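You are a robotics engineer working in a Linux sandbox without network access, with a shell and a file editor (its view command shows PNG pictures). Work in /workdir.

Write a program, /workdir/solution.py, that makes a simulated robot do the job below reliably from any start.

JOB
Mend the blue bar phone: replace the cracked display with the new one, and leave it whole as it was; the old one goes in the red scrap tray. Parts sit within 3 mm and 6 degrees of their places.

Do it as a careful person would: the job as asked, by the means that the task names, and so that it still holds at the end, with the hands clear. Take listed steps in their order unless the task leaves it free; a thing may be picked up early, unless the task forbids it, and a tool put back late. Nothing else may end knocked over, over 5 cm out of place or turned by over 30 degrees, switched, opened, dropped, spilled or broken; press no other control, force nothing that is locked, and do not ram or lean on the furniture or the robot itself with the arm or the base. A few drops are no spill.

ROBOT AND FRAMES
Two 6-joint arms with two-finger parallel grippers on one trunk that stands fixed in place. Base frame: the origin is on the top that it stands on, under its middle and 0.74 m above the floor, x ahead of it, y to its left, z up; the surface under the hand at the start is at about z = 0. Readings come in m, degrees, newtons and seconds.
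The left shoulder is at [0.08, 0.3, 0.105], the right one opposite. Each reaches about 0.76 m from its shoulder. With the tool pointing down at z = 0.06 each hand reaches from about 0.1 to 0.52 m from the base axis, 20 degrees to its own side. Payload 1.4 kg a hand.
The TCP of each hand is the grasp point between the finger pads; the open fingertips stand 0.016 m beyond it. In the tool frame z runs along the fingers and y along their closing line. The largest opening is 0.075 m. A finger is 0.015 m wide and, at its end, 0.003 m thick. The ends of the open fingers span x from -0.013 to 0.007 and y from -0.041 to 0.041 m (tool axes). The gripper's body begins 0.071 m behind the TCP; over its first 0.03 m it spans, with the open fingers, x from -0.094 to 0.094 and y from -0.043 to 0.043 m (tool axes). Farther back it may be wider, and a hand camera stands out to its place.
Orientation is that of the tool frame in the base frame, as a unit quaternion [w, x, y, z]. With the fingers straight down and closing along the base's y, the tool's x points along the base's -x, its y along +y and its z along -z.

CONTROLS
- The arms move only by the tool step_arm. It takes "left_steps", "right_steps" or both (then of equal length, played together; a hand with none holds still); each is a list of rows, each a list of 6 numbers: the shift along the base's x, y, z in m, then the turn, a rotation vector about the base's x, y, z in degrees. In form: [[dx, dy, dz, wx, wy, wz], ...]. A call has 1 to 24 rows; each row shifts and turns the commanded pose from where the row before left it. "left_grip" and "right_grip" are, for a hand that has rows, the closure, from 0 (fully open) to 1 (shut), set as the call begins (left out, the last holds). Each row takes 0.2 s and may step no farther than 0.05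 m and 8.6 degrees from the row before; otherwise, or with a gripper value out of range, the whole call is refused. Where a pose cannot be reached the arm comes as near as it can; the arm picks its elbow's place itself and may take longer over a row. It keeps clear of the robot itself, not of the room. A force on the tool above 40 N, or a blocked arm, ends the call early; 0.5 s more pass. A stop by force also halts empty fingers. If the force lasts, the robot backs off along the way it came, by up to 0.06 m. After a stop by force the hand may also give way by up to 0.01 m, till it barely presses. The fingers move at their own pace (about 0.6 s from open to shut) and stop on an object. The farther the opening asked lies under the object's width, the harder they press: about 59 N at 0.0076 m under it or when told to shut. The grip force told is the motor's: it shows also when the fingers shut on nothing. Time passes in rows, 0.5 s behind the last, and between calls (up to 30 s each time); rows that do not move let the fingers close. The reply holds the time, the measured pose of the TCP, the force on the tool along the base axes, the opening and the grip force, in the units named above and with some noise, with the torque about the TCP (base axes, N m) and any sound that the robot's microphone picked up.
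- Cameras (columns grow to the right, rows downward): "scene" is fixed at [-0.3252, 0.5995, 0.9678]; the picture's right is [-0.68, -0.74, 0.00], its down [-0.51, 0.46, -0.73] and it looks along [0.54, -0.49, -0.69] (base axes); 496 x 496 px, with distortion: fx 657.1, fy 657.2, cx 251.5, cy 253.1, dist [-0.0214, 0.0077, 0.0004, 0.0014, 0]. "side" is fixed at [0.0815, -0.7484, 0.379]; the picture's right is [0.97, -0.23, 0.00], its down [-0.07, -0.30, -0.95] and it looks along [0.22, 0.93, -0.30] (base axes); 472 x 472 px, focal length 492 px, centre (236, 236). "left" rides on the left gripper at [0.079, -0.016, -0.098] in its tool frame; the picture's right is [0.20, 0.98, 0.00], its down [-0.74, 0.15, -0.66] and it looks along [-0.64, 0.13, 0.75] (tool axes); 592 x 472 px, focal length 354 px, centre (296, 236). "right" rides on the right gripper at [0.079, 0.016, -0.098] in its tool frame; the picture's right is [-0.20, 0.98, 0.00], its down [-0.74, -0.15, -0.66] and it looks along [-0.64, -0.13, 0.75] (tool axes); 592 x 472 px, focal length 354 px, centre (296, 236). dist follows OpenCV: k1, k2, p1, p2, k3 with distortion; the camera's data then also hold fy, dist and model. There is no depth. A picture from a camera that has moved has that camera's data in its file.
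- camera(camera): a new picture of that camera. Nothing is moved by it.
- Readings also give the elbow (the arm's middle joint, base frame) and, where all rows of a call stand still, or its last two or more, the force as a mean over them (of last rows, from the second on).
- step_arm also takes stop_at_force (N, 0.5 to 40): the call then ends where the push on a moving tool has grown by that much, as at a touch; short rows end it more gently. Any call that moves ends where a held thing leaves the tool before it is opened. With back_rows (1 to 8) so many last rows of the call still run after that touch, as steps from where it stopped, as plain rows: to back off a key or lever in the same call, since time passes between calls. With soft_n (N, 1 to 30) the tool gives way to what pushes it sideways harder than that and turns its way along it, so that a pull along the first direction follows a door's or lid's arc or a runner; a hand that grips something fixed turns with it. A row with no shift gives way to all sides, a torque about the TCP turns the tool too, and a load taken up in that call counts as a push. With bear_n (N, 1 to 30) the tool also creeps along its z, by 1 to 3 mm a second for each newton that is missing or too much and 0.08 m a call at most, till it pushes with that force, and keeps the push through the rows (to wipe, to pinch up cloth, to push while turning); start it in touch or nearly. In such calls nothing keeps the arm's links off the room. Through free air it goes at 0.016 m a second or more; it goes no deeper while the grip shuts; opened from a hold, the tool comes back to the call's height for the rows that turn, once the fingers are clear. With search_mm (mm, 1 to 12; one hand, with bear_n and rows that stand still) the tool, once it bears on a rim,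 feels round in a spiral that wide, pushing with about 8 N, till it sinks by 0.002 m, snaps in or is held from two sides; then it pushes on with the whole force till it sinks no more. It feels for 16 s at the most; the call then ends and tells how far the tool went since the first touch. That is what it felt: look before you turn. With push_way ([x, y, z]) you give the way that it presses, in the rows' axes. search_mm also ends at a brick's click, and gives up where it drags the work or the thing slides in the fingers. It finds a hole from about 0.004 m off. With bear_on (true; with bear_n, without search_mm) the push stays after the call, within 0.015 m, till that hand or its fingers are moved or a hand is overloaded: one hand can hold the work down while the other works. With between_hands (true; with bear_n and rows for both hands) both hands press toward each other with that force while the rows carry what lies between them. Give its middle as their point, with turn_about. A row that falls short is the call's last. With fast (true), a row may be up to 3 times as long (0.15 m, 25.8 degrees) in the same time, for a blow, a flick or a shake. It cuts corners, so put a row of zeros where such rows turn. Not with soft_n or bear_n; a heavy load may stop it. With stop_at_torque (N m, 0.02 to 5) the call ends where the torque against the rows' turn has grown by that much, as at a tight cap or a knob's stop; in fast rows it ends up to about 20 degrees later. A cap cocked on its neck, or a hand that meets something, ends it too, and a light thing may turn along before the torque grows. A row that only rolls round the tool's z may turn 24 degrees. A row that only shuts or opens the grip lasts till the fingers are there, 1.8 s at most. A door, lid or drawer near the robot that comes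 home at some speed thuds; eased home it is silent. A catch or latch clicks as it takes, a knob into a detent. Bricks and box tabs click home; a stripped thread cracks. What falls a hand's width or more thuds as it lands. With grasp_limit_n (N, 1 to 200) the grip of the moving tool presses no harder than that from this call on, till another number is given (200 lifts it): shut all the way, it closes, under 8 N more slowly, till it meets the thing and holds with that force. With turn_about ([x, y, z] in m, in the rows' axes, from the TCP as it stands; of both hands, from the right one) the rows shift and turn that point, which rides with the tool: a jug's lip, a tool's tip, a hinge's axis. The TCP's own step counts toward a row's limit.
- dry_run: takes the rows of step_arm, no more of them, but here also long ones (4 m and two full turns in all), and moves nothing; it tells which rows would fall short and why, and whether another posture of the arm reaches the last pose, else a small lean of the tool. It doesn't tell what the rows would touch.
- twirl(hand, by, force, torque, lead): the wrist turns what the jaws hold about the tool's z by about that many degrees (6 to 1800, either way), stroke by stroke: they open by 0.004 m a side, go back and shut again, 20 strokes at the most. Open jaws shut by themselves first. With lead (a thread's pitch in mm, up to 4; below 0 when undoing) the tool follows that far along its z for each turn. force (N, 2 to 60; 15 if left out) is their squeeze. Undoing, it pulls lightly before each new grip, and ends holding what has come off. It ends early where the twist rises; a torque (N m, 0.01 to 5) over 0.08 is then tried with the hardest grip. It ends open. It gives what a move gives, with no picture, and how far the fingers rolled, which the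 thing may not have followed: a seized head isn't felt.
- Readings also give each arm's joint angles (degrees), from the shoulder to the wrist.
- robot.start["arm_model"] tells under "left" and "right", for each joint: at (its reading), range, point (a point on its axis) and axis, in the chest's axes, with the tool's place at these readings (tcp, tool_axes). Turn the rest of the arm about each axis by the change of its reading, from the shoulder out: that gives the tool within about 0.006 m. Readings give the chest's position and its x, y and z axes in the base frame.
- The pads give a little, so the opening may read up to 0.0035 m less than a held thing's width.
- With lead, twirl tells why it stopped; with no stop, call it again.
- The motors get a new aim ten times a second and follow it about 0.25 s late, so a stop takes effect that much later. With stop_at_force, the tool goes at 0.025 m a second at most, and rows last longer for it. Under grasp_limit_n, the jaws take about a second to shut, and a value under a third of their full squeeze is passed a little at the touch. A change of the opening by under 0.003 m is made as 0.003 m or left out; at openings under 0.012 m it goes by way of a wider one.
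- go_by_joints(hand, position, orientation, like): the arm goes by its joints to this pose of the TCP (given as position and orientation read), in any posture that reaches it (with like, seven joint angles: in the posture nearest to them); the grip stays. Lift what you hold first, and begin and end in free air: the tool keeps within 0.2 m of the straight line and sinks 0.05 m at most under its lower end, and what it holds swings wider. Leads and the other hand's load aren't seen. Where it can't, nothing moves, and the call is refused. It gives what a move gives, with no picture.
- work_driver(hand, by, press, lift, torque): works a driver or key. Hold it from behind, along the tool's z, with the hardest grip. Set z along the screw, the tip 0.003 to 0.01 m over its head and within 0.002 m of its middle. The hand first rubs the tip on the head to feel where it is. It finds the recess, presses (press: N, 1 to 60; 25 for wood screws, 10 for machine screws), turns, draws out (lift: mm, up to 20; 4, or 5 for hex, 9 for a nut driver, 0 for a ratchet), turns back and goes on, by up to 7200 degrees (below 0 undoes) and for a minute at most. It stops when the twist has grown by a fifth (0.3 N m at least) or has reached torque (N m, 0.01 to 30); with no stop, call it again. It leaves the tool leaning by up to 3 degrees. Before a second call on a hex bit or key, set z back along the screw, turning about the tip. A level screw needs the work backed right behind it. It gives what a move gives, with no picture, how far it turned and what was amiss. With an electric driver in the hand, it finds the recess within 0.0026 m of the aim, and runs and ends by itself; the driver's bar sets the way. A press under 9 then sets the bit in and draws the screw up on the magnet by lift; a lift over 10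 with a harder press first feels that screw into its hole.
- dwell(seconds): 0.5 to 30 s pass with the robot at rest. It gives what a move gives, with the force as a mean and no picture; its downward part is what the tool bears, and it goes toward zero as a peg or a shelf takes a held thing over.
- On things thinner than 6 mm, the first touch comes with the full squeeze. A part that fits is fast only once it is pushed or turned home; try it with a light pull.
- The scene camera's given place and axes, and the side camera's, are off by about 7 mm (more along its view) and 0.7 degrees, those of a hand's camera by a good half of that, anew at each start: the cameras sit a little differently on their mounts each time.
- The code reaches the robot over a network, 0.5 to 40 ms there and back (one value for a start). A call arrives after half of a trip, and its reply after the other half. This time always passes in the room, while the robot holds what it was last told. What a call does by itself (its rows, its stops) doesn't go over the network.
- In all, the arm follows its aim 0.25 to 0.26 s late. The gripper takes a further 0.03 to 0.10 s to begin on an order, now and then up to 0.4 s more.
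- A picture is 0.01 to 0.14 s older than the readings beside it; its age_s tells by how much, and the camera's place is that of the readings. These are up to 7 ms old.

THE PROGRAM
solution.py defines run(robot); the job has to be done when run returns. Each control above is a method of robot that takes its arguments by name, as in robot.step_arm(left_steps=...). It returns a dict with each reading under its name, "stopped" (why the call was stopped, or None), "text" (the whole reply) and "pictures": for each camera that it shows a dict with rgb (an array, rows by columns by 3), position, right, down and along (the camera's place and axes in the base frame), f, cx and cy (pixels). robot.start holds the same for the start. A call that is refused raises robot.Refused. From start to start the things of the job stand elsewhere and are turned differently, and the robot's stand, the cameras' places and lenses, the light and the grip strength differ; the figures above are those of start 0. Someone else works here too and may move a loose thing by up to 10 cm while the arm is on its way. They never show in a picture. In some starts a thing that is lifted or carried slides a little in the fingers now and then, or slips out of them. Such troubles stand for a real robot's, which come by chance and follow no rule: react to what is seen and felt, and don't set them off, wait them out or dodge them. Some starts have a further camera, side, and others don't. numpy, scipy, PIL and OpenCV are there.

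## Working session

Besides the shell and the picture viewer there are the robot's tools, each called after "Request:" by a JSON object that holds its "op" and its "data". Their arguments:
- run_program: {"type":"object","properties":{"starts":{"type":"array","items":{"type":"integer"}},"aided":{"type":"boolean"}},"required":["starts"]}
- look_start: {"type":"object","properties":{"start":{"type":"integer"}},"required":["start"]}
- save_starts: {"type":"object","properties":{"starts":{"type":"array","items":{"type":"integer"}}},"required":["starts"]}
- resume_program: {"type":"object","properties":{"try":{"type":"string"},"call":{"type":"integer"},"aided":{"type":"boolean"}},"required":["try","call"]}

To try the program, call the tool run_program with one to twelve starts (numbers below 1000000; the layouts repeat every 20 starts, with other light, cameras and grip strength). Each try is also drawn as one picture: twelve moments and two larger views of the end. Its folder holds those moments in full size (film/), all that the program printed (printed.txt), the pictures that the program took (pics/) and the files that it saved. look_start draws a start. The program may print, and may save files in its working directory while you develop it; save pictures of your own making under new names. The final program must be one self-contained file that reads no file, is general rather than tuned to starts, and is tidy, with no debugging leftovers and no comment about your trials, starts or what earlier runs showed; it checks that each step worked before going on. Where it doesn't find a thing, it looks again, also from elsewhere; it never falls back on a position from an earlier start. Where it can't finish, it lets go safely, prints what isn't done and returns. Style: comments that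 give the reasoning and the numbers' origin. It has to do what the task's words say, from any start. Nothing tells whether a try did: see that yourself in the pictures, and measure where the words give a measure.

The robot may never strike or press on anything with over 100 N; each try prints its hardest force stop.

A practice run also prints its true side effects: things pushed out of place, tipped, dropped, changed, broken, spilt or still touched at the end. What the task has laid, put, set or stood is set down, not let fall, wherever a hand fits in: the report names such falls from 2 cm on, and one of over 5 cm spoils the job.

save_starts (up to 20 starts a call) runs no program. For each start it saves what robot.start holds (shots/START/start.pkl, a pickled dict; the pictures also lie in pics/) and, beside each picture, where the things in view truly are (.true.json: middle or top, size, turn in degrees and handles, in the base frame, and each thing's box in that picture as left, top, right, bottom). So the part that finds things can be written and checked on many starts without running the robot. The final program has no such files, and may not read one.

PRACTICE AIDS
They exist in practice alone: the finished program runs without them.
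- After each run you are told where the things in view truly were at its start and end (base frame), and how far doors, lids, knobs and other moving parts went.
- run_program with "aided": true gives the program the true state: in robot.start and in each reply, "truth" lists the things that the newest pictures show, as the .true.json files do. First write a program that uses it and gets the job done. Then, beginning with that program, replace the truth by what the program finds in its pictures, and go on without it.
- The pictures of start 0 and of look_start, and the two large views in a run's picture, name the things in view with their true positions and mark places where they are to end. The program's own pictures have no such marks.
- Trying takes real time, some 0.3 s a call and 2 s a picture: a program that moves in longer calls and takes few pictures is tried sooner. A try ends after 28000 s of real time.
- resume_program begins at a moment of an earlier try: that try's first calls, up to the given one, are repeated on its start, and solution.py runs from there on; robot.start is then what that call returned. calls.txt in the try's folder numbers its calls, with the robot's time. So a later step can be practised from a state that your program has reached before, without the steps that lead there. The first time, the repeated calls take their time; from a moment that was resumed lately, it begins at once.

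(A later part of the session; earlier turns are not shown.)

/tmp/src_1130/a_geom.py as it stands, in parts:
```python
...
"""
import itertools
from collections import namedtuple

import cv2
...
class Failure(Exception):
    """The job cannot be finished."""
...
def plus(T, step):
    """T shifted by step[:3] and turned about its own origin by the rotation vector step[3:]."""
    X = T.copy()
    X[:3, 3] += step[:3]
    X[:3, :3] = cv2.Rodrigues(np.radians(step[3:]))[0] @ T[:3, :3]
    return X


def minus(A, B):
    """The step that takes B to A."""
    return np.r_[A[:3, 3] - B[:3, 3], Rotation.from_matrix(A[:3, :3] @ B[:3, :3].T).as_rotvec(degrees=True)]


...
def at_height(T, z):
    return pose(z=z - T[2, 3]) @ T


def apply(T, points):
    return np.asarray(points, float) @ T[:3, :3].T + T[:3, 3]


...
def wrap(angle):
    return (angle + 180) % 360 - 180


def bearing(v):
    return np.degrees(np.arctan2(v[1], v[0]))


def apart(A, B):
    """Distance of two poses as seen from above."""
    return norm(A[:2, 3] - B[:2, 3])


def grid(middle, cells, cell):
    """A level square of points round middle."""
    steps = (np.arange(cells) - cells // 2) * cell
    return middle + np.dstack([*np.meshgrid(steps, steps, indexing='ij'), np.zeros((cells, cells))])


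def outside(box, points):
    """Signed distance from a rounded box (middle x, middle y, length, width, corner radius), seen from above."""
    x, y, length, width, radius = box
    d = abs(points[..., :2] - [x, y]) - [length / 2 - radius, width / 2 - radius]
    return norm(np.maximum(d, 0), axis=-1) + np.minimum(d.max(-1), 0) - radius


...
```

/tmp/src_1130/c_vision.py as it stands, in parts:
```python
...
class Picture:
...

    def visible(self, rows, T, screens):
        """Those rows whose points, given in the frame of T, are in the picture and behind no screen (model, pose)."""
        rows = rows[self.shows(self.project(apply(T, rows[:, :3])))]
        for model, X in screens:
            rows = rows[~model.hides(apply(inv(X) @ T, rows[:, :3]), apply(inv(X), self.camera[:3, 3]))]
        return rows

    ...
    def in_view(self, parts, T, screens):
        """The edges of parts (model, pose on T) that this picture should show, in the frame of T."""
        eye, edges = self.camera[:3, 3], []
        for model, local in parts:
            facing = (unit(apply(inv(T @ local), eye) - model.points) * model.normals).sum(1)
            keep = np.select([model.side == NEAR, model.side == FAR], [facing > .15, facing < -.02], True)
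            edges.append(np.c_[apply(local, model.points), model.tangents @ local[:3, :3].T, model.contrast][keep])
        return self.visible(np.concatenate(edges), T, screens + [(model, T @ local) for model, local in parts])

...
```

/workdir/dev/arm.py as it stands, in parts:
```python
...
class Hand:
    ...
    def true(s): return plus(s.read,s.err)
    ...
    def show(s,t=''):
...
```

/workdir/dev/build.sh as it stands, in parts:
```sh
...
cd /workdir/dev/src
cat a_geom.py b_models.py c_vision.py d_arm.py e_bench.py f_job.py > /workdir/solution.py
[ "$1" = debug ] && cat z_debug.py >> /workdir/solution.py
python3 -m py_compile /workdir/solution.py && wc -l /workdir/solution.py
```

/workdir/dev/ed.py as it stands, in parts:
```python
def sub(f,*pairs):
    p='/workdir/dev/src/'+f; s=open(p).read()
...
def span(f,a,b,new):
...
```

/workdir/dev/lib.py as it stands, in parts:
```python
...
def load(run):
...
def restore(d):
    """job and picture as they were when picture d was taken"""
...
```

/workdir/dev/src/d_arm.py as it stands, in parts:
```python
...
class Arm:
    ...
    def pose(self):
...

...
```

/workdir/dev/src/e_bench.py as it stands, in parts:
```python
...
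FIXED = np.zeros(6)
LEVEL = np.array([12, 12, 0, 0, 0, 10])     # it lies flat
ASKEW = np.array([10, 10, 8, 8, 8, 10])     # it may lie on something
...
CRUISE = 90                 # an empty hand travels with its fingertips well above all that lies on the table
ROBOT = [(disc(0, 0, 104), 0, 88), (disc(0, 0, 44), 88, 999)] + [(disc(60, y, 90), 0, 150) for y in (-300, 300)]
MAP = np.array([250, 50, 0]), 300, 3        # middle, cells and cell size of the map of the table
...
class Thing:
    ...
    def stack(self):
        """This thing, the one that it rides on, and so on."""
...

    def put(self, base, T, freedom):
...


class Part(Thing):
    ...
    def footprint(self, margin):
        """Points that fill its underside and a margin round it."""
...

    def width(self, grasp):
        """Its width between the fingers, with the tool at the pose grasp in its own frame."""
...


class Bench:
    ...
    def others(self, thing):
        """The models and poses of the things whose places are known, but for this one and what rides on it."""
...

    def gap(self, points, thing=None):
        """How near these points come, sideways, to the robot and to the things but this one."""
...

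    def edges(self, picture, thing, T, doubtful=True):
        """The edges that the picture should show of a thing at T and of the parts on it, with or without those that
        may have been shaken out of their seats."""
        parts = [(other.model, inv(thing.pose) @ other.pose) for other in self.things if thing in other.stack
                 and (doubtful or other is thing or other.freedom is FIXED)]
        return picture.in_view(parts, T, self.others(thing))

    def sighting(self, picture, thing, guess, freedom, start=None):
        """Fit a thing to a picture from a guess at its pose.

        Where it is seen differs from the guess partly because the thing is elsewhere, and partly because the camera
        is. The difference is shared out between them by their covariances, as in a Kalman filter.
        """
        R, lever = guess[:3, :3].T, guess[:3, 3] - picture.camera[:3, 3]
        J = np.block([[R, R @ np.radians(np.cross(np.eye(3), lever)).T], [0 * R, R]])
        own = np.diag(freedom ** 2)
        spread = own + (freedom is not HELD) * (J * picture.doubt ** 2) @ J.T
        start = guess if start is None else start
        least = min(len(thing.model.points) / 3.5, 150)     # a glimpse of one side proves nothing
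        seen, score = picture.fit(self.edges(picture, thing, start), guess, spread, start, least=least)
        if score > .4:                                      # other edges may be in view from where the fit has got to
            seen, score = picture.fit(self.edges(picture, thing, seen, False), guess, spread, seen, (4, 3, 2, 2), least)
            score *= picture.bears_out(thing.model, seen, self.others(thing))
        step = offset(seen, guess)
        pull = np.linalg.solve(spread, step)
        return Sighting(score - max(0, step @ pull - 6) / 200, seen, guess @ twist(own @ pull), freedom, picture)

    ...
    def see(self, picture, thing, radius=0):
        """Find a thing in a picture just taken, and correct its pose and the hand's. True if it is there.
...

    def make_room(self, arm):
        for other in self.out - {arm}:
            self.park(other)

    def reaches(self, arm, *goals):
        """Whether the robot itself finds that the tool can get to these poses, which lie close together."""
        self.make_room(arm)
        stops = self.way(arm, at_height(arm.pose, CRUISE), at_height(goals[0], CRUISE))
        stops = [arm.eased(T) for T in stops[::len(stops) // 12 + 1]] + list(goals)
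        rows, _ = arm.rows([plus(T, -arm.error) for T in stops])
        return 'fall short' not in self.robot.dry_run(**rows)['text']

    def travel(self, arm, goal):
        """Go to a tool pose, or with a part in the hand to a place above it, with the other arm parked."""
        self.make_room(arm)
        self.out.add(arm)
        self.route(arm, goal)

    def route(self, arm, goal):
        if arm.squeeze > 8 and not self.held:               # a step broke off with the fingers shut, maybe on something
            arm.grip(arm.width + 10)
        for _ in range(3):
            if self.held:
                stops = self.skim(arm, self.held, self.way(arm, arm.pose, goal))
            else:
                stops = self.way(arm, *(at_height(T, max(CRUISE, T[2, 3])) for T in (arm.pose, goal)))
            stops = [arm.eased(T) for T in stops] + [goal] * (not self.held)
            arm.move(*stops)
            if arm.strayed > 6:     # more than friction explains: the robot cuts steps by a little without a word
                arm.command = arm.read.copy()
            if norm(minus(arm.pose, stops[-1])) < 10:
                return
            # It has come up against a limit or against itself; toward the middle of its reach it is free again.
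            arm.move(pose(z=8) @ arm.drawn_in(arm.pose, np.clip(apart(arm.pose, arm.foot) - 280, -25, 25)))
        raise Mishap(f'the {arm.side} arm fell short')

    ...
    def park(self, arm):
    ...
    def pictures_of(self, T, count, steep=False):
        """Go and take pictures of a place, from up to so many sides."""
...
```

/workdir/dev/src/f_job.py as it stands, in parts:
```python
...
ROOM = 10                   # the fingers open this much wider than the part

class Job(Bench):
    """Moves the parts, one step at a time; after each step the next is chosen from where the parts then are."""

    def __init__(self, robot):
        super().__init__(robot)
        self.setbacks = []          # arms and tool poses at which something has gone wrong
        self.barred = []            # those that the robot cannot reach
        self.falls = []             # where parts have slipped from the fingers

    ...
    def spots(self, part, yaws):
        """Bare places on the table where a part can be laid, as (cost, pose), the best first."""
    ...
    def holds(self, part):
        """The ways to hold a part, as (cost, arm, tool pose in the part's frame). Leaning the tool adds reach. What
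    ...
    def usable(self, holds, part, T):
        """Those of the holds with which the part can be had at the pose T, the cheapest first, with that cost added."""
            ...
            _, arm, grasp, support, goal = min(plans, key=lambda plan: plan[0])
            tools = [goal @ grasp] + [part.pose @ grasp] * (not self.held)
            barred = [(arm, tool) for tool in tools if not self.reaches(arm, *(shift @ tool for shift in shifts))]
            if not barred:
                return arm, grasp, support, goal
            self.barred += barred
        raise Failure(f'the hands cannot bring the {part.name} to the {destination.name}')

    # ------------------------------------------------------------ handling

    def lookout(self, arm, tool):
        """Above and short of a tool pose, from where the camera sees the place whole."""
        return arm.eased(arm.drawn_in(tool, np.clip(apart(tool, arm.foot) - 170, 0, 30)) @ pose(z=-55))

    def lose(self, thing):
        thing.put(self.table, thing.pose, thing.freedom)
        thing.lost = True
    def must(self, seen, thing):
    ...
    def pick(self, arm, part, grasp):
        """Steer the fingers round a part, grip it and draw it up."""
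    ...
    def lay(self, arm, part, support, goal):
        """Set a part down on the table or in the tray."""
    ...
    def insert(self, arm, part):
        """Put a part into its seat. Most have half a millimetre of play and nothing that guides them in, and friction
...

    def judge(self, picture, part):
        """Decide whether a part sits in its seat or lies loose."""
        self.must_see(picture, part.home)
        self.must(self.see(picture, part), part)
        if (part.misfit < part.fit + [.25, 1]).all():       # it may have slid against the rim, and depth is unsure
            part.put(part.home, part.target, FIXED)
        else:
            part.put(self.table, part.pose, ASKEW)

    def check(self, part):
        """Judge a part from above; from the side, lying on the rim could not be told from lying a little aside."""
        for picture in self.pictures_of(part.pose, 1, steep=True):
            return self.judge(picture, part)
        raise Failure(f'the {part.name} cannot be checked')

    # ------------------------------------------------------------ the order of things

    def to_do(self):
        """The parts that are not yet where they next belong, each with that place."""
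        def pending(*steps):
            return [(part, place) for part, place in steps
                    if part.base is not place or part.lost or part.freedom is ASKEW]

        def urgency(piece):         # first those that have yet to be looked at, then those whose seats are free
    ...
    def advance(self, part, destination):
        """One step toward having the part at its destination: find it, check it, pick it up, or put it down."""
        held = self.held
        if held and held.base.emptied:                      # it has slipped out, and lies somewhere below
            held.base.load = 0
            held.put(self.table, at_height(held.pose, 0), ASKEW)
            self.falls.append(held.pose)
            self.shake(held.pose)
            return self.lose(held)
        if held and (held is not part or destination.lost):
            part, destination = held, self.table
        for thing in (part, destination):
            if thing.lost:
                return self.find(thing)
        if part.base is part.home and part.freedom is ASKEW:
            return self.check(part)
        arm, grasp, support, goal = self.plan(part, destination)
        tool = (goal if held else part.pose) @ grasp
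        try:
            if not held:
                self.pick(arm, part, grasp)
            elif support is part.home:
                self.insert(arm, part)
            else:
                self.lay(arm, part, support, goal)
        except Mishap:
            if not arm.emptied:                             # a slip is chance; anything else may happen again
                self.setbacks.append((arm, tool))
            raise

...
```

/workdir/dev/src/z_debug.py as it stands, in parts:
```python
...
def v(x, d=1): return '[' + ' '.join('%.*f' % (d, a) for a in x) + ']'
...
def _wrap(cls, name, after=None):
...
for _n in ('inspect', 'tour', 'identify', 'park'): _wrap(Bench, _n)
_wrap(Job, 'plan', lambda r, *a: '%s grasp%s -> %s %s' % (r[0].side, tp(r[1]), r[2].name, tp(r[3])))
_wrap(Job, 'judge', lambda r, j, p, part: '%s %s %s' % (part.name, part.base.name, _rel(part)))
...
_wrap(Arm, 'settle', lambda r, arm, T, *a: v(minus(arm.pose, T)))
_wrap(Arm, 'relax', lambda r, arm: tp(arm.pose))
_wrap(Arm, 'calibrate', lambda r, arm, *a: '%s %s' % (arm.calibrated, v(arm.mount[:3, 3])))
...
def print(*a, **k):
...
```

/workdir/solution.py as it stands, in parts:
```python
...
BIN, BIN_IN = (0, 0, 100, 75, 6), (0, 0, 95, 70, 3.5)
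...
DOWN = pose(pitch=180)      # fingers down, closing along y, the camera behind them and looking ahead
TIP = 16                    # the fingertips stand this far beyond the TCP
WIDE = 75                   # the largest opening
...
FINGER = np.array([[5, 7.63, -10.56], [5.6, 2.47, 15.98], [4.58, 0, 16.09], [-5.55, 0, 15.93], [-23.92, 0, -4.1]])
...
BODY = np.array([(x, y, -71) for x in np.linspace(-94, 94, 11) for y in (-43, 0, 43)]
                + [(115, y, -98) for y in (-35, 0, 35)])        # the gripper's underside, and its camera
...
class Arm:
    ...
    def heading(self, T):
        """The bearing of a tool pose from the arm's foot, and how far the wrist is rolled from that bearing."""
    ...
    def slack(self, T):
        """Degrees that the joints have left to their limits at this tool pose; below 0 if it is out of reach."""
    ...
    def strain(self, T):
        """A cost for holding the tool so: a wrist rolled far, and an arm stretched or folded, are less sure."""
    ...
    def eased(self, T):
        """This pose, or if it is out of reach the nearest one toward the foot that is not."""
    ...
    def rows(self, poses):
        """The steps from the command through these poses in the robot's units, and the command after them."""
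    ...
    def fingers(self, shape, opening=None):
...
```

Request:
{"op": "run_program", "data": {"starts": [33,28,29,13], "aided": true}}

```text
start 33: the program ran to its end; ended at 185 s after 113 calls; force stops 0; side effects: none; picture: runs/023_start33/film.png
truly, at the start (base frame, m): new display middle [0.303, -0.039, 0.003], turned -69.0 degrees; call key strip middle [0.3, -0.13, 0.026], turned -90.0 degrees; number keypad middle [0.27, -0.13, 0.026], turned -90.0 degrees; rear housing middle [0.306, -0.13, 0.014], turned -90.0 degrees; steel inner frame middle [0.306, -0.13, 0.02], turned -90.0 degrees; blue front cover middle [0.306, -0.13, 0.023], turned -90.0 degrees; cracked display middle [0.33, -0.13, 0.019], turned -90.0 degrees; scrap tray top [0.163, 0.239, 0.004], turned -87.0 degrees; bar phone leaflet middle [0.526, -0.099, 0.133], turned -94.0 degrees; red scrap tray middle [0.163, 0.239, 0.01], turned -87.0 degrees; red pressure plate middle [0.401, -0.57, 0.017], turned 0.0 degrees; screen press leaflet middle [0.569, -0.545, 0.133], turned -90.0 degrees; gold phone body middle [0.246, -0.53, 0.004], turned -90.0 degrees; new white screen middle [0.246, -0.62, 0.015], turned -90.0 degrees
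truly, at the end (base frame, m): new display middle [0.303, -0.039, 0.003], turned -69.0 degrees; call key strip middle [0.23, 0.0, 0.01], turned -60.0 degrees; number keypad middle [0.204, -0.014, 0.01], turned -60.0 degrees; rear housing middle [0.306, -0.13, 0.014], turned -90.0 degrees; steel inner frame middle [0.235, 0.003, 0.004], turned -60.0 degrees; blue front cover middle [0.26, -0.232, 0.006], turned -90.0 degrees; cracked display middle [0.33, -0.13, 0.019], turned -90.0 degrees; scrap tray top [0.163, 0.239, 0.004], turned -87.0 degrees; gold phone body middle [0.246, -0.53, 0.004], turned -90.0 degrees; red scrap tray middle [0.163, 0.239, 0.01], turned -87.0 degrees; new white screen middle [0.246, -0.62, 0.015], turned -90.0 degrees; screen rest middle [0.246, -0.62, 0.007], turned -90.0 degrees; red pressure plate middle [0.401, -0.57, 0.017], turned 0.0 degrees; screen press leaflet middle [0.569, -0.545, 0.133], turned -90.0 degrees; bar phone leaflet middle [0.526, -0.099, 0.133], turned -94.0 degrees
stopped: the hands cannot bring the cracked display to the tray
not done: cracked display to tray, new display to phone, frame to phone, cover to phone
calls 113 pics 30 clock 185 cpu 37 real 261

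start 28: the program ran to its end; ended at 784 s after 617 calls; force stops 0; side effects: none; picture: runs/023_start28/film.png
truly, at the start (base frame, m): new display middle [0.119, -0.04, 0.003], turned 45.0 degrees; call key strip middle [0.35, -0.13, 0.026], turned -90.0 degrees; number keypad middle [0.32, -0.13, 0.026], turned -90.0 degrees; rear housing middle [0.356, -0.13, 0.014], turned -90.0 degrees; steel inner frame middle [0.356, -0.13, 0.02], turned -90.0 degrees; blue front cover middle [0.356, -0.13, 0.023], turned -90.0 degrees; cracked display middle [0.38, -0.13, 0.019], turned -90.0 degrees; scrap tray top [0.294, 0.152, 0.004], turned 103.0 degrees; red scrap tray middle [0.294, 0.152, 0.01], turned 103.0 degrees; gold phone body middle [0.296, -0.53, 0.004], turned -90.0 degrees; red pressure plate middle [0.451, -0.57, 0.017], turned 0.0 degrees; bar phone leaflet middle [0.565, -0.038, 0.133], turned -98.0 degrees; screen press leaflet middle [0.619, -0.545, 0.133], turned -90.0 degrees; new white screen middle [0.296, -0.62, 0.015], turned -90.0 degrees; screen rest middle [0.296, -0.62, 0.007], turned -90.0 degrees
truly, at the end (base frame, m): new display middle [0.38, -0.129, 0.019], turned -90.0 degrees; call key strip middle [0.35, -0.13, 0.026], turned -90.0 degrees; number keypad middle [0.32, -0.13, 0.026], turned -90.0 degrees; rear housing middle [0.356, -0.13, 0.014], turned -90.0 degrees; steel inner frame middle [0.356, -0.13, 0.02], turned -90.0 degrees; blue front cover middle [0.281, -0.238, 0.006], turned -90.0 degrees; cracked display middle [0.298, 0.156, 0.007], turned -46.0 degrees; scrap tray top [0.299, 0.156, 0.004], turned 105.0 degrees; gold phone body middle [0.296, -0.53, 0.004], turned -90.0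 degrees; new white screen middle [0.296, -0.62, 0.015], turned -90.0 degrees; screen rest middle [0.296, -0.62, 0.007], turned -90.0 degrees; red scrap tray middle [0.299, 0.156, 0.01], turned 105.0 degrees; red pressure plate middle [0.451, -0.57, 0.017], turned 0.0 degrees
again: the fingers missed the cracked display
again: the phone is not where it was
stopped: too many steps went wrong
not done: frame to phone, cover to phone
calls 617 pics 145 clock 784 cpu 174 real 1122

start 29: the program ran to its end; ended at 494 s after 346 calls; force stops 0; side effects: none; picture: runs/023_start29/film.png
truly, at the start (base frame, m): new display middle [0.339, -0.029, 0.003], turned 176.0 degrees; call key strip middle [0.25, -0.13, 0.026], turned -90.0 degrees; number keypad middle [0.22, -0.13, 0.026], turned -90.0 degrees; rear housing middle [0.256, -0.13, 0.014], turned -90.0 degrees; steel inner frame middle [0.256, -0.13, 0.02], turned -90.0 degrees; blue front cover middle [0.256, -0.13, 0.023], turned -90.0 degrees; cracked display middle [0.28, -0.13, 0.019], turned -90.0 degrees; scrap tray top [0.244, 0.258, 0.004], turned -72.0 degrees; red scrap tray middle [0.244, 0.258, 0.01], turned -72.0 degrees; screen press leaflet middle [0.519, -0.545, 0.133], turned -90.0 degrees; red pressure plate middle [0.351, -0.57, 0.017], turned 0.0 degrees; bar phone leaflet middle [0.52, 0.015, 0.133], turned -90.0 degrees; gold phone body middle [0.196, -0.53, 0.004], turned -90.0 degrees; new white screen middle [0.196, -0.62, 0.015], turned -90.0 degrees; screen rest middle [0.196, -0.62, 0.007], turned -90.0 degrees
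truly, at the end (base frame, m): new display middle [0.28, -0.13, 0.019], turned -90.0 degrees; call key strip middle [0.25, -0.13, 0.026], turned -91.0 degrees; number keypad middle [0.22, -0.13, 0.026], turned -90.0 degrees; rear housing middle [0.256, -0.13, 0.014], turned -90.0 degrees; steel inner frame middle [0.256, -0.13, 0.02], turned -90.0 degrees; blue front cover middle [0.256, -0.13, 0.023], turned -90.0 degrees; cracked display middle [0.248, 0.259, 0.007], turned -12.0 degrees; scrap tray top [0.244, 0.258, 0.004], turned -72.0 degrees; gold phone body middle [0.196, -0.53, 0.004], turned -90.0 degrees; red scrap tray middle [0.244, 0.258, 0.01], turned -72.0 degrees; new white screen middle [0.196, -0.62, 0.015], turned -90.0 degrees; screen rest middle [0.196, -0.62, 0.007], turned -90.0 degrees; red pressure plate middle [0.351, -0.57, 0.017], turned 0.0 degrees; screen press leaflet middle [0.519, -0.545, 0.133], turned -90.0 degrees
again: the fingers missed the cracked display
done
calls 346 pics 66 clock 494 cpu 60 real 627

start 13: the program ran to its end; ended at 186 s after 117 calls; force stops 0; side effects: none; picture: runs/023_start13/film.png
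truly, at the start (base frame, m): new display middle [0.303, -0.039, 0.003], turned -69.0 degrees; call key strip middle [0.3, -0.13, 0.026], turned -90.0 degrees; number keypad middle [0.27, -0.13, 0.026], turned -90.0 degrees; rear housing middle [0.306, -0.13, 0.014], turned -90.0 degrees; steel inner frame middle [0.306, -0.13, 0.02], turned -90.0 degrees; blue front cover middle [0.306, -0.13, 0.023], turned -90.0 degrees; cracked display middle [0.33, -0.13, 0.019], turned -90.0 degrees; bar phone leaflet middle [0.526, -0.099, 0.133], turned -94.0 degrees; red scrap tray middle [0.163, 0.239, 0.01], turned -87.0 degrees; red pressure plate middle [0.401, -0.57, 0.017], turned 0.0 degrees; screen press leaflet middle [0.569, -0.545, 0.133], turned -90.0 degrees; gold phone body middle [0.246, -0.53, 0.004], turned -90.0 degrees; new white screen middle [0.246, -0.62, 0.015], turned -90.0 degrees
truly, at the end (base frame, m): new display middle [0.303, -0.039, 0.003], turned -69.0 degrees; call key strip middle [0.231, 0.001, 0.01], turned -60.0 degrees; number keypad middle [0.205, -0.013, 0.01], turned -60.0 degrees; rear housing middle [0.306, -0.13, 0.014], turned -90.0 degrees; steel inner frame middle [0.236, 0.004, 0.004], turned -60.0 degrees; blue front cover middle [0.268, -0.231, 0.006], turned -90.0 degrees; cracked display middle [0.33, -0.13, 0.019], turned -90.0 degrees; scrap tray top [0.163, 0.239, 0.004], turned -87.0 degrees; gold phone body middle [0.246, -0.53, 0.004], turned -90.0 degrees; red scrap tray middle [0.163, 0.239, 0.01], turned -87.0 degrees; new white screen middle [0.246, -0.62, 0.015], turned -90.0 degrees; screen rest middle [0.246, -0.62, 0.007], turned -90.0 degrees; red pressure plate middle [0.401, -0.57, 0.017], turned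 0.0 degrees; screen press leaflet middle [0.569, -0.545, 0.133], turned -90.0 degrees; bar phone leaflet middle [0.526, -0.099, 0.133], turned -94.0 degrees
stopped: the hands cannot bring the cracked display to the tray
not done: cracked display to tray, new display to phone, frame to phone, cover to phone
calls 117 pics 30 clock 186 cpu 35 real 255
```

```bash
cd /workdir/runs; cut -c1-200 023_start33/log.txt | tail -12; echo; cut -c1-200 023_start28/log.txt | grep -v "reaches True" | awk '$1>=115 && $1<=165'; echo ...; cut -c1-200 023_start28/log.txt | grep -v "reaches True" | grep -n "insert frame" | head -2
```

```text
  96   162    #29 see frame ok 0.98/0.00/1 in hand [10.0 -0.2 -18.6 -0.1 0.1 0.1]
 102   167    touch_down lag 6.6 f [1.0 1.3 4.3] miss [-0.2 0.1 2.6 0.0 0.0 -0.0]
 104   170    grip [59.2] -> 59.3 at (223 4 21.7 y31 t0.3)
 107   172    #30 see frame ok 0.99/0.00/1 (232 7 0.0 y31 t0.0) derr [0.4 -0.3 -2.5 -0.4 -0.4 0.1] true(235 3 0 y30 t0)
 108   172    !! None ['right hand would fall short: row 10, 11, 12, 13 (row 10: the arm would meet the other arm; short by 0.024 m and 0.0 degrees; no clear posture reaches the last p']
 108   172    reaches False right (167 229 23.7 y94 t20.0)
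 109   172    reaches True right (329 -128 36.0 y1 t20.0)
 110   172    !! None ["right hand would fall short: row 14 (row 14: the arm would meet the robot's body; short by 0.009 m and 0.0 degrees; another posture of the arm reaches the last "]
 110   172    reaches False right (164 230 23.7 y64 t20.0)
 111   172    reaches True right (329 -128 36.0 y1 t20.0)
 111   172 park  right
 113   185    route strayed 2.6 [2.2 -1.2 0.7 -0.2 0.1 -0.0]

 115   194    plan right grasp(-10 0 18.4 y-0 t0.4) -> table (325 -40 0.0 y-1 t0.0)
 115   194 lay  right frame table (325 -40 0.0 y-1 t0.0)
 115   194    skim [28 29 29 29 29 29 30 24 16 9 9 9]
 116   198    route strayed 2.6 [-0.4 -2.4 0.9 0.2 -0.2 0.2]
 117   198    #30 see frame ok 0.98/0.00/1 in hand [9.4 -0.2 -18.5 -0.3 0.4 0.2]
 123   203    touch_down lag 4.6 f [1.5 -0.2 4.8] miss [-0.3 0.9 0.6 0.0 0.0 -0.2]
 125   205    grip [59.3] -> 59.3 at (315 -39 19.2 y-2 t0.6)
 128   208    #31 see frame ok 0.99/0.28/2 (326 -43 0.0 y-2 t0.0) derr [-0.6 -0.1 -1.0 -0.1 0.5 0.0] true(319 -30 0 y0 t0)
 130   208    plan right grasp(0 3 19.6 y90 t10.0) -> tray (303 133 4.0 y-135 t0.0)
 130   208 pick  right cracked display (0 3 19.6 y90 t10.0)
 132   220    route strayed 1.2 [-0.3 1.1 0.5 0.2 0.1 0.1]
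 133   221    grip [57.9] -> 59.3 at (358 -139 90.6 y89 t9.8)
 134   221    #32 see phone ok 0.93/0.58/25 (361 -139 0.0 y-1 t0.0) derr [2.0 4.0 -2.4 0.7 -0.1 -0.1] true(356 -130 8 y0 t0)
 136   226    grip [53.9] -> 54.3 at (385 -137 48.8 y89 t9.6)
 137   226    #33 see phone ok 0.88/0.53/25 (361 -139 0.0 y-1 t0.0) derr [0.1 -1.1 -0.3 -0.2 -0.1 -0.0] true(356 -130 8 y0 t0)
 144   233    settle [-0.0 0.2 -0.2 -0.1 -0.1 -0.1]
 145   234    relax (386 -137 35.5 y89 t10.1)
 146   234    #34 see phone ok 0.87/0.55/25 (361 -139 0.0 y-1 t0.0) derr [0.6 -0.9 -0.2 0.0 -0.1 -0.1] true(356 -130 8 y0 t0)
 154   241    settle [-0.9 -0.6 -0.9 0.0 -0.3 0.1]
 155   242    relax (385 -137 34.8 y89 t10.0)
 156   242    #35 see phone ok 0.88/0.54/25 (361 -139 0.0 y-1 t0.0) derr [0.0 -0.4 -0.1 -0.0 0.2 0.0] true(356 -130 8 y0 t0)
 164   249    settle [-0.9 -0.2 -1.1 0.1 0.3 0.0]
 165   250    relax (385 -137 34.9 y89 t10.0)
...
```

```bash
cd /workdir/runs; cut -c1-200 023_start28/log.txt | grep -v "reaches True" | awk '$1>=165 && $1<=175'; echo ...; cut -c1-200 023_start28/log.txt | grep -v "reaches True" | awk '/insert right frame|insert left frame/{f=1} f' | head -34; cd ../dev; cat > t19.py <<'E'
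exec(open('/workdir/dev/lib.py').read())
D=load('023_start33'); j,p,B=restore(D[30]); j.see(p,j.frame); j.clutter=np.load('/workdir/runs/023_start33/map.npy'); j.evidence=np.ones_like(j.clutter)
every=j.holds(j.old); first=list(j.usable(every,j.old,j.old.pose)); print([(round(c,1),a.side) for c,a,g in first])
goals=j.goals(j.old,j.tray); last=[h for _,g in goals[:12] for h in j.usable(every,j.old,g)]; print([(round(c,1),a.side) for c,a,g in last])
print(len(j.spots(j.old,range(0,360,30))), j.tray.pose[:3,3])
E
python3 t19.py
```

```text
 165   250    relax (385 -137 34.9 y89 t10.0)
 166   250    #36 see phone ok 0.88/0.54/25 (361 -139 0.0 y-1 t0.0) derr [-0.1 0.2 0.2 0.1 -0.2 -0.0] true(356 -130 8 y0 t0)
 167   254    grip [0.0 22.0] -> 46.9 at (385 -136 34.7 y89 t9.9)
 168   255    grip [53.9] -> 54.0 at (385 -137 35.2 y89 t10.1)
 168   255 MISHAP the fingers missed the cracked display
 170   255    plan right grasp(-0 0 19.5 y0 t0.0) -> table (259 29 0.0 y60 t0.0)
 170   255 pick  right cracked display (-0 0 19.5 y0 t0.0)
 172   271    route strayed 2.1 [-1.7 -0.2 1.3 0.5 -0.4 0.1]
 173   272    grip [53.6] -> 54.0 at (357 -153 92.1 y-1 t0.5)
 174   272    #37 see phone ok 0.94/0.62/25 (361 -139 0.0 y-1 t0.0) derr [-2.2 -0.3 4.3 -0.3 -0.1 0.5] true(356 -130 8 y0 t0)
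...
[(np.float64(0.2), 'right'), (np.float64(0.5), 'right'), (np.float64(1.2), 'right'), (np.float64(1.2), 'right'), (np.float64(1.5), 'right'), (np.float64(1.5), 'right'), (np.float64(2.9), 'right'), (np.float64(4.2), 'right'), (np.float64(4.5), 'right'), (np.float64(4.5), 'right'), (np.float64(5.0), 'left'), (np.float64(5.9), 'right'), (np.float64(6.3), 'left'), (np.float64(6.6), 'left'), (np.float64(8.0), 'left')]
[]
176 [158.6 249.8   0. ]
```

```bash
cd /workdir/runs; cut -c1-200 023_start28/log.txt | grep -v "reaches True" | awk '/insert +[a-z]+ frame/{f=1} f' | head -40; grep -h "route strayed" 023*/log.txt | awk '{print $5}' | sort -n | awk '{a[NR]=$1} END{print a[1],a[int(NR/2)],a[int(NR*.9)],a[NR-2],a[NR]}'
```

```text
 356   495 insert  right frame
 356   495    skim [7 7 7 14 20 29 29 30 30 30 31 31]
 357   499    route strayed 2.9 [-1.1 2.4 1.2 0.0 -0.2 0.4]
 358   499    #66 see phone ok 0.98/0.00/1 (361 -139 0.0 y-1 t0.0) derr [-1.9 -2.3 1.6 0.5 -0.6 0.0] true(356 -130 8 y0 t0)
 358   499    #66 see frame ok 0.90/0.57/25 in hand [10.2 0.1 -17.9 -0.8 -0.0 -0.1]
 360   501    #67 see phone ok 0.99/0.00/1 (361 -139 0.0 y-1 t0.0) derr [-0.3 1.0 -0.6 -0.3 0.3 0.0] true(356 -130 8 y0 t0)
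 360   501    #67 see frame ok 0.94/0.59/25 in hand [10.1 0.0 -17.9 -0.8 0.1 -0.1]
 361   502    settle [-0.4 -0.1 -0.5 -0.3 0.3 0.0]
 371   510    touch_down lag 4.3 f [0.5 -0.3 2.6] miss [0.2 0.7 1.1 0.1 0.0 -0.1]
 372   510    #68 see phone ok 0.95/0.00/3 (361 -139 0.0 y-1 t0.0) derr [-0.2 -1.1 0.7 0.5 -0.4 0.0] true(356 -130 8 y0 t0)
 372   510    #68 see frame ok 0.97/0.00/1 in hand [10.2 -0.1 -18.0 -0.2 -0.1 0.1]
 372   510    misfit frame [0.40 2.74] [0.14 -0.36 1.64 1.28 -0.50 0.04] TRUE rel [0.0 0.0 0.0] tilt 1 z [0.017, 0.026]
 379   519    !! None ['heard: snap']
 381   523    grip [59.3] -> 59.3 at (351 -140 36.1 y-1 t3.0)
 384   526    #69 see phone NO 0.65/0.41/25 (361 -139 0.0 y-1 t0.0) derr [0.0 0.0 0.0 0.0 0.0 0.0] true(356 -130 8 y0 t0)
 384   526 MISHAP the phone is not where it was
 384   526 check  frame
 387   535    route strayed 3.7 [-0.7 1.7 3.2 0.2 0.0 -0.0]
 388   537    grip [75.0] -> 75.0 at (355 -103 66.6 y100 t0.2)
 389   537    #70 see phone NO 0.58/0.39/25 (361 -139 0.0 y-1 t0.0) derr [0.0 0.0 0.0 0.0 0.0 0.0] true(356 -130 8 y0 t0)
 389   537 MISHAP the phone is not where it was
 389   537 check  frame
 391   540    route strayed 1.5 [-0.2 0.1 1.5 0.2 0.0 -0.0]
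 392   540    #71 see phone NO 0.56/0.43/25 (361 -139 0.0 y-1 t0.0) derr [0.0 0.0 0.0 0.0 0.0 0.0] true(356 -130 8 y0 t0)
 392   540 MISHAP the phone is not where it was
 392   540 check  frame
 394   543    route strayed 1.7 [-0.0 -0.4 1.7 0.3 -0.1 -0.0]
 395   543    #72 see phone NO 0.56/0.43/25 (361 -139 0.0 y-1 t0.0) derr [0.0 0.0 0.0 0.0 0.0 0.0] true(356 -130 8 y0 t0)
 395   543 MISHAP the phone is not where it was
 395   543 check  frame
 397   546    route strayed 0.6 [-0.2 0.0 0.6 0.3 -0.2 -0.0]
 398   546    #73 see phone NO 0.57/0.46/25 (361 -139 0.0 y-1 t0.0) derr [0.0 0.0 0.0 0.0 0.0 0.0] true(356 -130 8 y0 t0)
 398   546 MISHAP the phone is not where it was
 398   546 check  frame
 400   549    route strayed 3.2 [-1.3 0.7 2.8 0.3 -0.1 0.2]
 401   549    #74 see phone NO 0.57/0.33/25 (361 -139 0.0 y-1 t0.0) derr [0.0 0.0 0.0 0.0 0.0 0.0] true(356 -130 8 y0 t0)
 401   549 MISHAP the phone is not where it was
 401   549 check  frame
 403   552    route strayed 3.9 [-0.4 1.4 3.6 0.4 -0.3 0.1]
 404   552    #75 see phone NO 0.57/0.45/25 (361 -139 0.0 y-1 t0.0) derr [0.0 0.0 0.0 0.0 0.0 0.0] true(356 -130 8 y0 t0)
0.4 2.0 3.1 3.8 4.5
```

```bash
cd /workdir/dev; python3 - <<'E'
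exec(open('ed.py').read())
sub('a_geom.py',"import itertools\nfrom collections import namedtuple\n","import functools\nimport itertools\nfrom collections import namedtuple\nfrom dataclasses import dataclass\n")
sub('c_vision.py',"screens + [(model, T @ local) for model, local in parts])","screens)")
span('e_bench.py','    def edges(self','    def sighting','''    def edges(self, picture, thing, T, doubtful=True):
        """The edges that the picture should show of a thing at T and of the parts on it, with or without those that
        are not known to be in their seats."""
        parts, screens = [], self.others(thing)
        for rider in (other for other in self.things if thing in other.stack):
            local = inv(thing.pose) @ rider.pose
            screens.append((rider.model, T @ local))
            if doubtful or all(link.freedom is FIXED for link in rider.stack[:rider.stack.index(thing)]):
                parts.append((rider.model, local))
        return picture.in_view(parts, T, screens)

''')
span('e_bench.py','    def make_room','    def route','''    def reaches(self, arm, *goals):
        """Whether the robot itself finds that the tool can get to these poses, which lie close together. An arm that
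        has yet to be parked does not count as in the way."""
        stops = self.way(arm, at_height(arm.pose, CRUISE), at_height(goals[0], CRUISE))
        stops = [arm.eased(T) for T in stops[::len(stops) // 12 + 1]] + list(goals)
        verdict = self.robot.dry_run(**arm.rows([plus(T, -arm.error) for T in stops])[0])['text']
        return 'fall short' not in verdict or 'other arm' in verdict and bool(self.out - {arm})

    def travel(self, arm, goal):
        """Go to a tool pose, or with a part in the hand to a place above it, with the other arm parked."""
        for other in self.out - {arm}:
            self.park(other)
        self.out.add(arm)
        self.route(arm, goal)

''')
span('f_job.py','class Job(Bench)','    # ------------------------------------------------------------ handling','''@dataclass(eq=False)
class Hold:
    """A way to hold a part: the tool's pose in the part's frame, and how much room to leave for the hand's error."""
    cost: float
    arm: Arm
    grasp: np.ndarray
    spare: float = 7


@dataclass(eq=False)
class Place:
    """A pose that a part may have, and what it then rests on."""
    cost: float
    support: Thing
    pose: np.ndarray


class Job(Bench):
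    """Moves the parts, one step at a time; after each step the next is chosen from where the parts then are."""

    def __init__(self, robot):
        super().__init__(robot)
        self.setbacks = []          # arms and tool poses at which something has gone wrong
        self.falls = []             # where parts have slipped from the fingers

    # ------------------------------------------------------------ planning

    def bare_places(self, part, yaws):
        """Places on the table where a part can be laid, the best first."""
        middle, cells, cell = MAP
        points = grid(middle, cells, cell)
        taken = self.clutter / self.evidence
        for box, T in [(solid[0], pose()) for solid in ROBOT] + [(model.box, T) for model, T in self.others(part)]:
            taken[outside(box, apply(inv(T), points)) < 3] = 100
        # No farther out than the phone, where the arms reach well and the leaflets are not in the way.
        way = points - self.phone.pose[:3, 3]
        detour = norm(way, axis=2) / 150 + np.maximum(190 - points[..., 0], 0) / 40 + 100 * (way[..., 0] > 12)
        places = []
        for yaw in yaws:
            around = outside(part.model.box, apply(pose(yaw=-yaw), grid(np.zeros(3), 61, cell))) < 14   # for fingers
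            cost = cv2.filter2D(taken, -1, around / around.sum()) * 30 + detour
            best = (cost == cv2.erode(cost, np.ones((13, 13)))) & (cost < 12)
            turn = abs(wrap(yaw - bearing(part.pose[:3, 0])))
            places += [Place(c + turn / 90, self.table, pose(*p, yaw)) for c, p in zip(cost[best], points[best])]
        return sorted(places, key=lambda place: place.cost)[:150]

    def goals(self, part, destination):
        """The places that the part may have at its destination."""
        if destination is part.home:
            return [Place(0, destination, part.target)]
        if destination is self.table:
            return self.bare_places(part, bearing(part.pose[:3, 0]) + np.arange(0, 360, 30))
        inside = (pose(x, y, 4, yaw) for x in (0, -12, 12, -22, 22) for y in (0, -10, 10) for yaw in range(0, 360, 30))
        return [Place(abs(T[0, 3]) / 20 + abs(T[1, 3]) / 10, destination, destination.pose @ T) for T in inside
                if outside(BIN_IN, apply(T, part.footprint(0))).max() < -3]     # on the tray's floor, 4 mm thick

    def holds(self, part):
        """The ways to hold a part. Leaning the tool adds reach. What lies askew may have room for the fingers only
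        higher up or toward one end."""
        holds, end = [], part.model.box[2] / 5
        shifts = [(0, 0)] + [(x, z) for x in (0, -end, end) for z in (0, 1.2)][1:] * (part.freedom is ASKEW)
        for arm, turn, lean, (x, z) in itertools.product(self.arms, range(0, 360, 90), (0, -10, 10, -20, 20), shifts):
            corner = 5 * np.sin(np.radians(abs(lean)))      # the fingertip is 10 mm wide, so a corner dips
            grasp = pose(x, 0, z + corner) @ pose(*part.pinch, turn, lean) @ DOWN @ pose(z=-TIP)
            if part.width(grasp) + ROOM < WIDE and not (x and turn % 180):
                holds.append(Hold((lean / 10) ** 2 + abs(x) / end + z, arm, grasp))
        return holds

    def toll(self, hold, place):
        """The cost of having a part at this place with this hold; infinite if that is plainly out of reach."""
        arm, tool = hold.arm, place.pose @ hold.grasp
        if abs(arm.heading(tool)[1]) > 135 or not 120 < apart(tool, arm.foot) < 550:
            return np.inf
        setbacks = sum(arm is other and apart(tool, X) < 15 and norm(minus(tool, X)) < 15 for other, X in self.setbacks)
        return hold.cost / 2 + place.cost + arm.strain(tool) + 2 * setbacks

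    def possible(self, part, hold, place):
        """Whether fingers and gripper have room there, and the arm reaches it."""
        arm, tool, spare = hold.arm, place.pose @ hold.grasp, hold.spare
        tips = apply(tool, np.concatenate(arm.fingers(FINGER + [0, 2, 0], part.width(hold.grasp) + ROOM - 2)))
        return (tips[:, 2].min() > 0 and self.gap(tips, part) > 0 and self.gap(apply(tool, BODY), part) > spare
                and min(arm.slack(tool), arm.slack(pose(z=30) @ tool)) > 1 + spare / 2
                and self.reaches(arm, *(pose(*shift) @ tool for shift in spare * np.r_[np.eye(2), -np.eye(2)])))

    def plan(self, part, destination):
        """How to hold a part and where to take it: to its destination, or if no hold serves well at both ends, to
        a place on the table where it can be taken afresh, by either hand."""
        toll, possible = functools.cache(self.toll), functools.cache(functools.partial(self.possible, part))

        def cheapest(routes):
            """Those routes, lists of (hold, place), that can be taken, by their cost. Checks are made when needed."""
            priced = sorted(((sum(toll(*stop) for stop in route), route) for route in routes), key=lambda r: r[0])
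            return ((cost, route) for cost, route in priced if cost < np.inf and all(possible(*s) for s in route))

        holds, goals, here = self.holds(part), self.goals(part, destination), Place(0, part.base, part.pose)
        if part is self.held:
            legs = lambda place, hold=Hold(0, part.base, inv(part.local), 0): [[(hold, place)]]
        else:
            legs = lambda place: [[(hold, place), (hold, here)] for hold in holds]
        best = list(itertools.islice(cheapest(leg for goal in goals for leg in legs(goal)), 1))
        if destination is not self.table and not (best and best[0][0] < 6):
            ends = [route[0] for hold in holds for _, route in itertools.islice(cheapest([(hold, g)] for g in goals), 1)]
            ends = sorted(ends, key=lambda end: toll(*end))[:8]
            stops = [Place(1 + place.cost / 4, self.table, place.pose) for place in self.goals(part, self.table)]
            best += itertools.islice(cheapest(leg + [(end[0], stop), end]
                                              for stop in stops for leg in legs(stop) for end in ends), 1)
        if not best:
            raise Failure(f'the hands cannot bring the {part.name} to the {destination.name}')
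        return min(best, key=lambda option: option[0])[1][0]

''')
sub('f_job.py',"""        arm, grasp, support, goal = self.plan(part, destination)
        tool = (goal if held else part.pose) @ grasp
        try:
            if not held:
                self.pick(arm, part, grasp)
            elif support is part.home:
                self.insert(arm, part)
            else:
                self.lay(arm, part, support, goal)
""","""        hold, place = self.plan(part, destination)
        arm, tool = hold.arm, (place.pose if held else part.pose) @ hold.grasp
        try:
            if not held:
                self.pick(arm, part, hold.grasp)
            elif place.support is part.home:
                self.insert(arm, part)
            else:
                self.lay(arm, part, place.support, place.pose)
""")
span('f_job.py','    def judge(self','    # ------------------------------------------------------------ the order','''    def judge(self, picture, part):
        """Decide whether a part sits in its seat or lies loose. False if the picture does not show."""
        if not (self.see(picture, part.home) and self.see(picture, part)):
            return False
        if (part.misfit < part.fit + [.25, 1]).all():       # it may have slid against the rim, and depth is unsure
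            part.put(part.home, part.target, FIXED)
        else:
            part.put(self.table, part.pose, ASKEW)
        return True

    def check(self, part):
        """Judge a part from above; from the side, lying on the rim could not be told from lying a little aside."""
        self.must(any(self.judge(picture, part) for picture in self.pictures_of(part.pose, 3, steep=True)), part)

''')
sub('z_debug.py',"'%s grasp%s -> %s %s' % (r[0].side, tp(r[1]), r[2].name, tp(r[3]))","'%s grasp%s -> %s %s' % (r[0].arm.side, tp(r[0].grasp), r[1].support.name, tp(r[1].pose))",
"_wrap(Arm, 'relax'","_wrap(Arm, 'nudge', lambda r, arm, T, *a: v(minus(arm.pose, T)) + ' cmd ' + v(minus(arm.command, arm.read)))\n_wrap(Arm, 'relax'")
E
cat > /tmp/exp.py <<'E'

def run(robot):
    import pickle, json, glob, time
    j = Job(robot); rng = np.random.default_rng(0); f = open('plans.txt', 'w')
    for a in j.arms: j.park(a)
    N = [0]; dr = robot.dry_run
    class R:
        start = robot.start
        def dry_run(s, **k): N[0] += 1; return dr(**k)
    tp = lambda T: '(%.0f %.0f y%.0f t%.0f)' % (*T[:2, 3], wrap(bearing(T[:3, 1]) - 90), np.degrees(np.arccos(min(1, abs(T[2, 2])))))
    for n, L in LAY.items():
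        k = Job(R()); k.arms = j.arms; k.out = set(); k.clutter[:] = 0
        for t, p in zip((k.phone, k.new, k.tray), L): t.put(k.table, pose(*(p[:2] + rng.normal(0, 4, 2)), 0, p[2] + rng.normal(0, 2)), LEVEL)
        k.phone.freedom = FIXED; s = ''; t0 = time.process_time(); N[0] = 0
        for _ in range(12):
            if not k.to_do(): break
            part, dest = k.to_do()[0]
            try: hold, place = k.plan(part, dest)
            except Failure as e: s += ' FAIL ' + part.name; break
            s += ' | %s %s%s>%s%s' % (part.name[:3], hold.arm.side[0], tp(hold.grasp)[tp(hold.grasp).index('y'):-1], place.support.name[:3], tp(place.pose) if place.support is not k.phone else '')
            if place.support is k.phone: part.put(k.phone, place.pose, FIXED)
            else: part.put(k.table, place.pose, LEVEL)
        print(n, 'cpu %.0f dry %d' % (time.process_time() - t0, N[0]), s, file=f, flush=True)
E
cat > mkexp.py <<'E'
import json,glob,numpy as np
L={}
for n in range(20):
    T={}
    for f in glob.glob(f'/workdir/shots/{n}/**/*.true.json',recursive=True):
        d=json.load(open(f)); d=d if isinstance(d,list) else d.get('things',d)
        for t in d:
            if 'centre' in t: T[t['name']]=t
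    try: L[n]=[[T[k]['centre'][0]*1e3,T[k]['centre'][1]*1e3,T[k]['yaw']+90] for k in('rear housing','new display','red scrap tray')]
    except KeyError as e: print(n,'lacks',e)
open('/workdir/solution.py','a').write('\nLAY = {k: np.array(v) for k, v in %r.items()}\n'%L)
E
./build.sh; python3 mkexp.py;  cat /tmp/exp.py >> /workdir/solution.py; tail -30 /workdir/solution.py | head -5 | cut -c1-300
```

```text
1322 /workdir/solution.py
        print('not done:', ', '.join(f'{part.name} to {place.name}' for part, place in job.to_do()))
    finally:
        job.withdraw()
```

Request:
{"op": "run_program", "data": {"starts": [0], "aided": true}}

```text
start 0: the program ran to its end; ended at 129 s after 1751 calls; force stops 0; side effects: none; picture: runs/024_start0/film.png
truly, at the start (base frame, m): new display middle [0.388, 0.01, 0.003], turned 46.0 degrees; call key strip middle [0.35, -0.13, 0.026], turned -90.0 degrees; number keypad middle [0.32, -0.13, 0.026], turned -90.0 degrees; rear housing middle [0.356, -0.13, 0.014], turned -90.0 degrees; steel inner frame middle [0.356, -0.13, 0.02], turned -90.0 degrees; blue front cover middle [0.356, -0.13, 0.023], turned -90.0 degrees; cracked display middle [0.38, -0.13, 0.019], turned -90.0 degrees; scrap tray top [0.218, 0.088, 0.004], turned -115.0 degrees; gold phone body middle [0.296, -0.53, 0.004], turned -90.0 degrees; red scrap tray middle [0.218, 0.088, 0.01], turned -115.0 degrees; red pressure plate middle [0.451, -0.57, 0.017], turned 0.0 degrees; screen press leaflet middle [0.619, -0.545, 0.133], turned -90.0 degrees; bar phone leaflet middle [0.617, 0.025, 0.133], turned -89.0 degrees; new white screen middle [0.296, -0.62, 0.015], turned -90.0 degrees; screen rest middle [0.296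, -0.62, 0.007], turned -90.0 degrees
truly, at the end (base frame, m): new display middle [0.388, 0.01, 0.003], turned 46.0 degrees; call key strip middle [0.35, -0.13, 0.026], turned -90.0 degrees; number keypad middle [0.32, -0.13, 0.026], turned -90.0 degrees; rear housing middle [0.356, -0.13, 0.014], turned -90.0 degrees; steel inner frame middle [0.356, -0.13, 0.02], turned -90.0 degrees; blue front cover middle [0.356, -0.13, 0.023], turned -90.0 degrees; cracked display middle [0.38, -0.13, 0.019], turned -90.0 degrees; scrap tray top [0.218, 0.088, 0.004], turned -115.0 degrees; gold phone body middle [0.296, -0.53, 0.004], turned -90.0 degrees; new white screen middle [0.296, -0.62, 0.015], turned -90.0 degrees; screen rest middle [0.296, -0.62, 0.007], turned -90.0 degrees; red scrap tray middle [0.218, 0.088, 0.01], turned -115.0 degrees; red pressure plate middle [0.451, -0.57, 0.017], turned 0.0 degrees; screen press leaflet middle [0.619, -0.545, 0.133], turned -90.0 degrees
```

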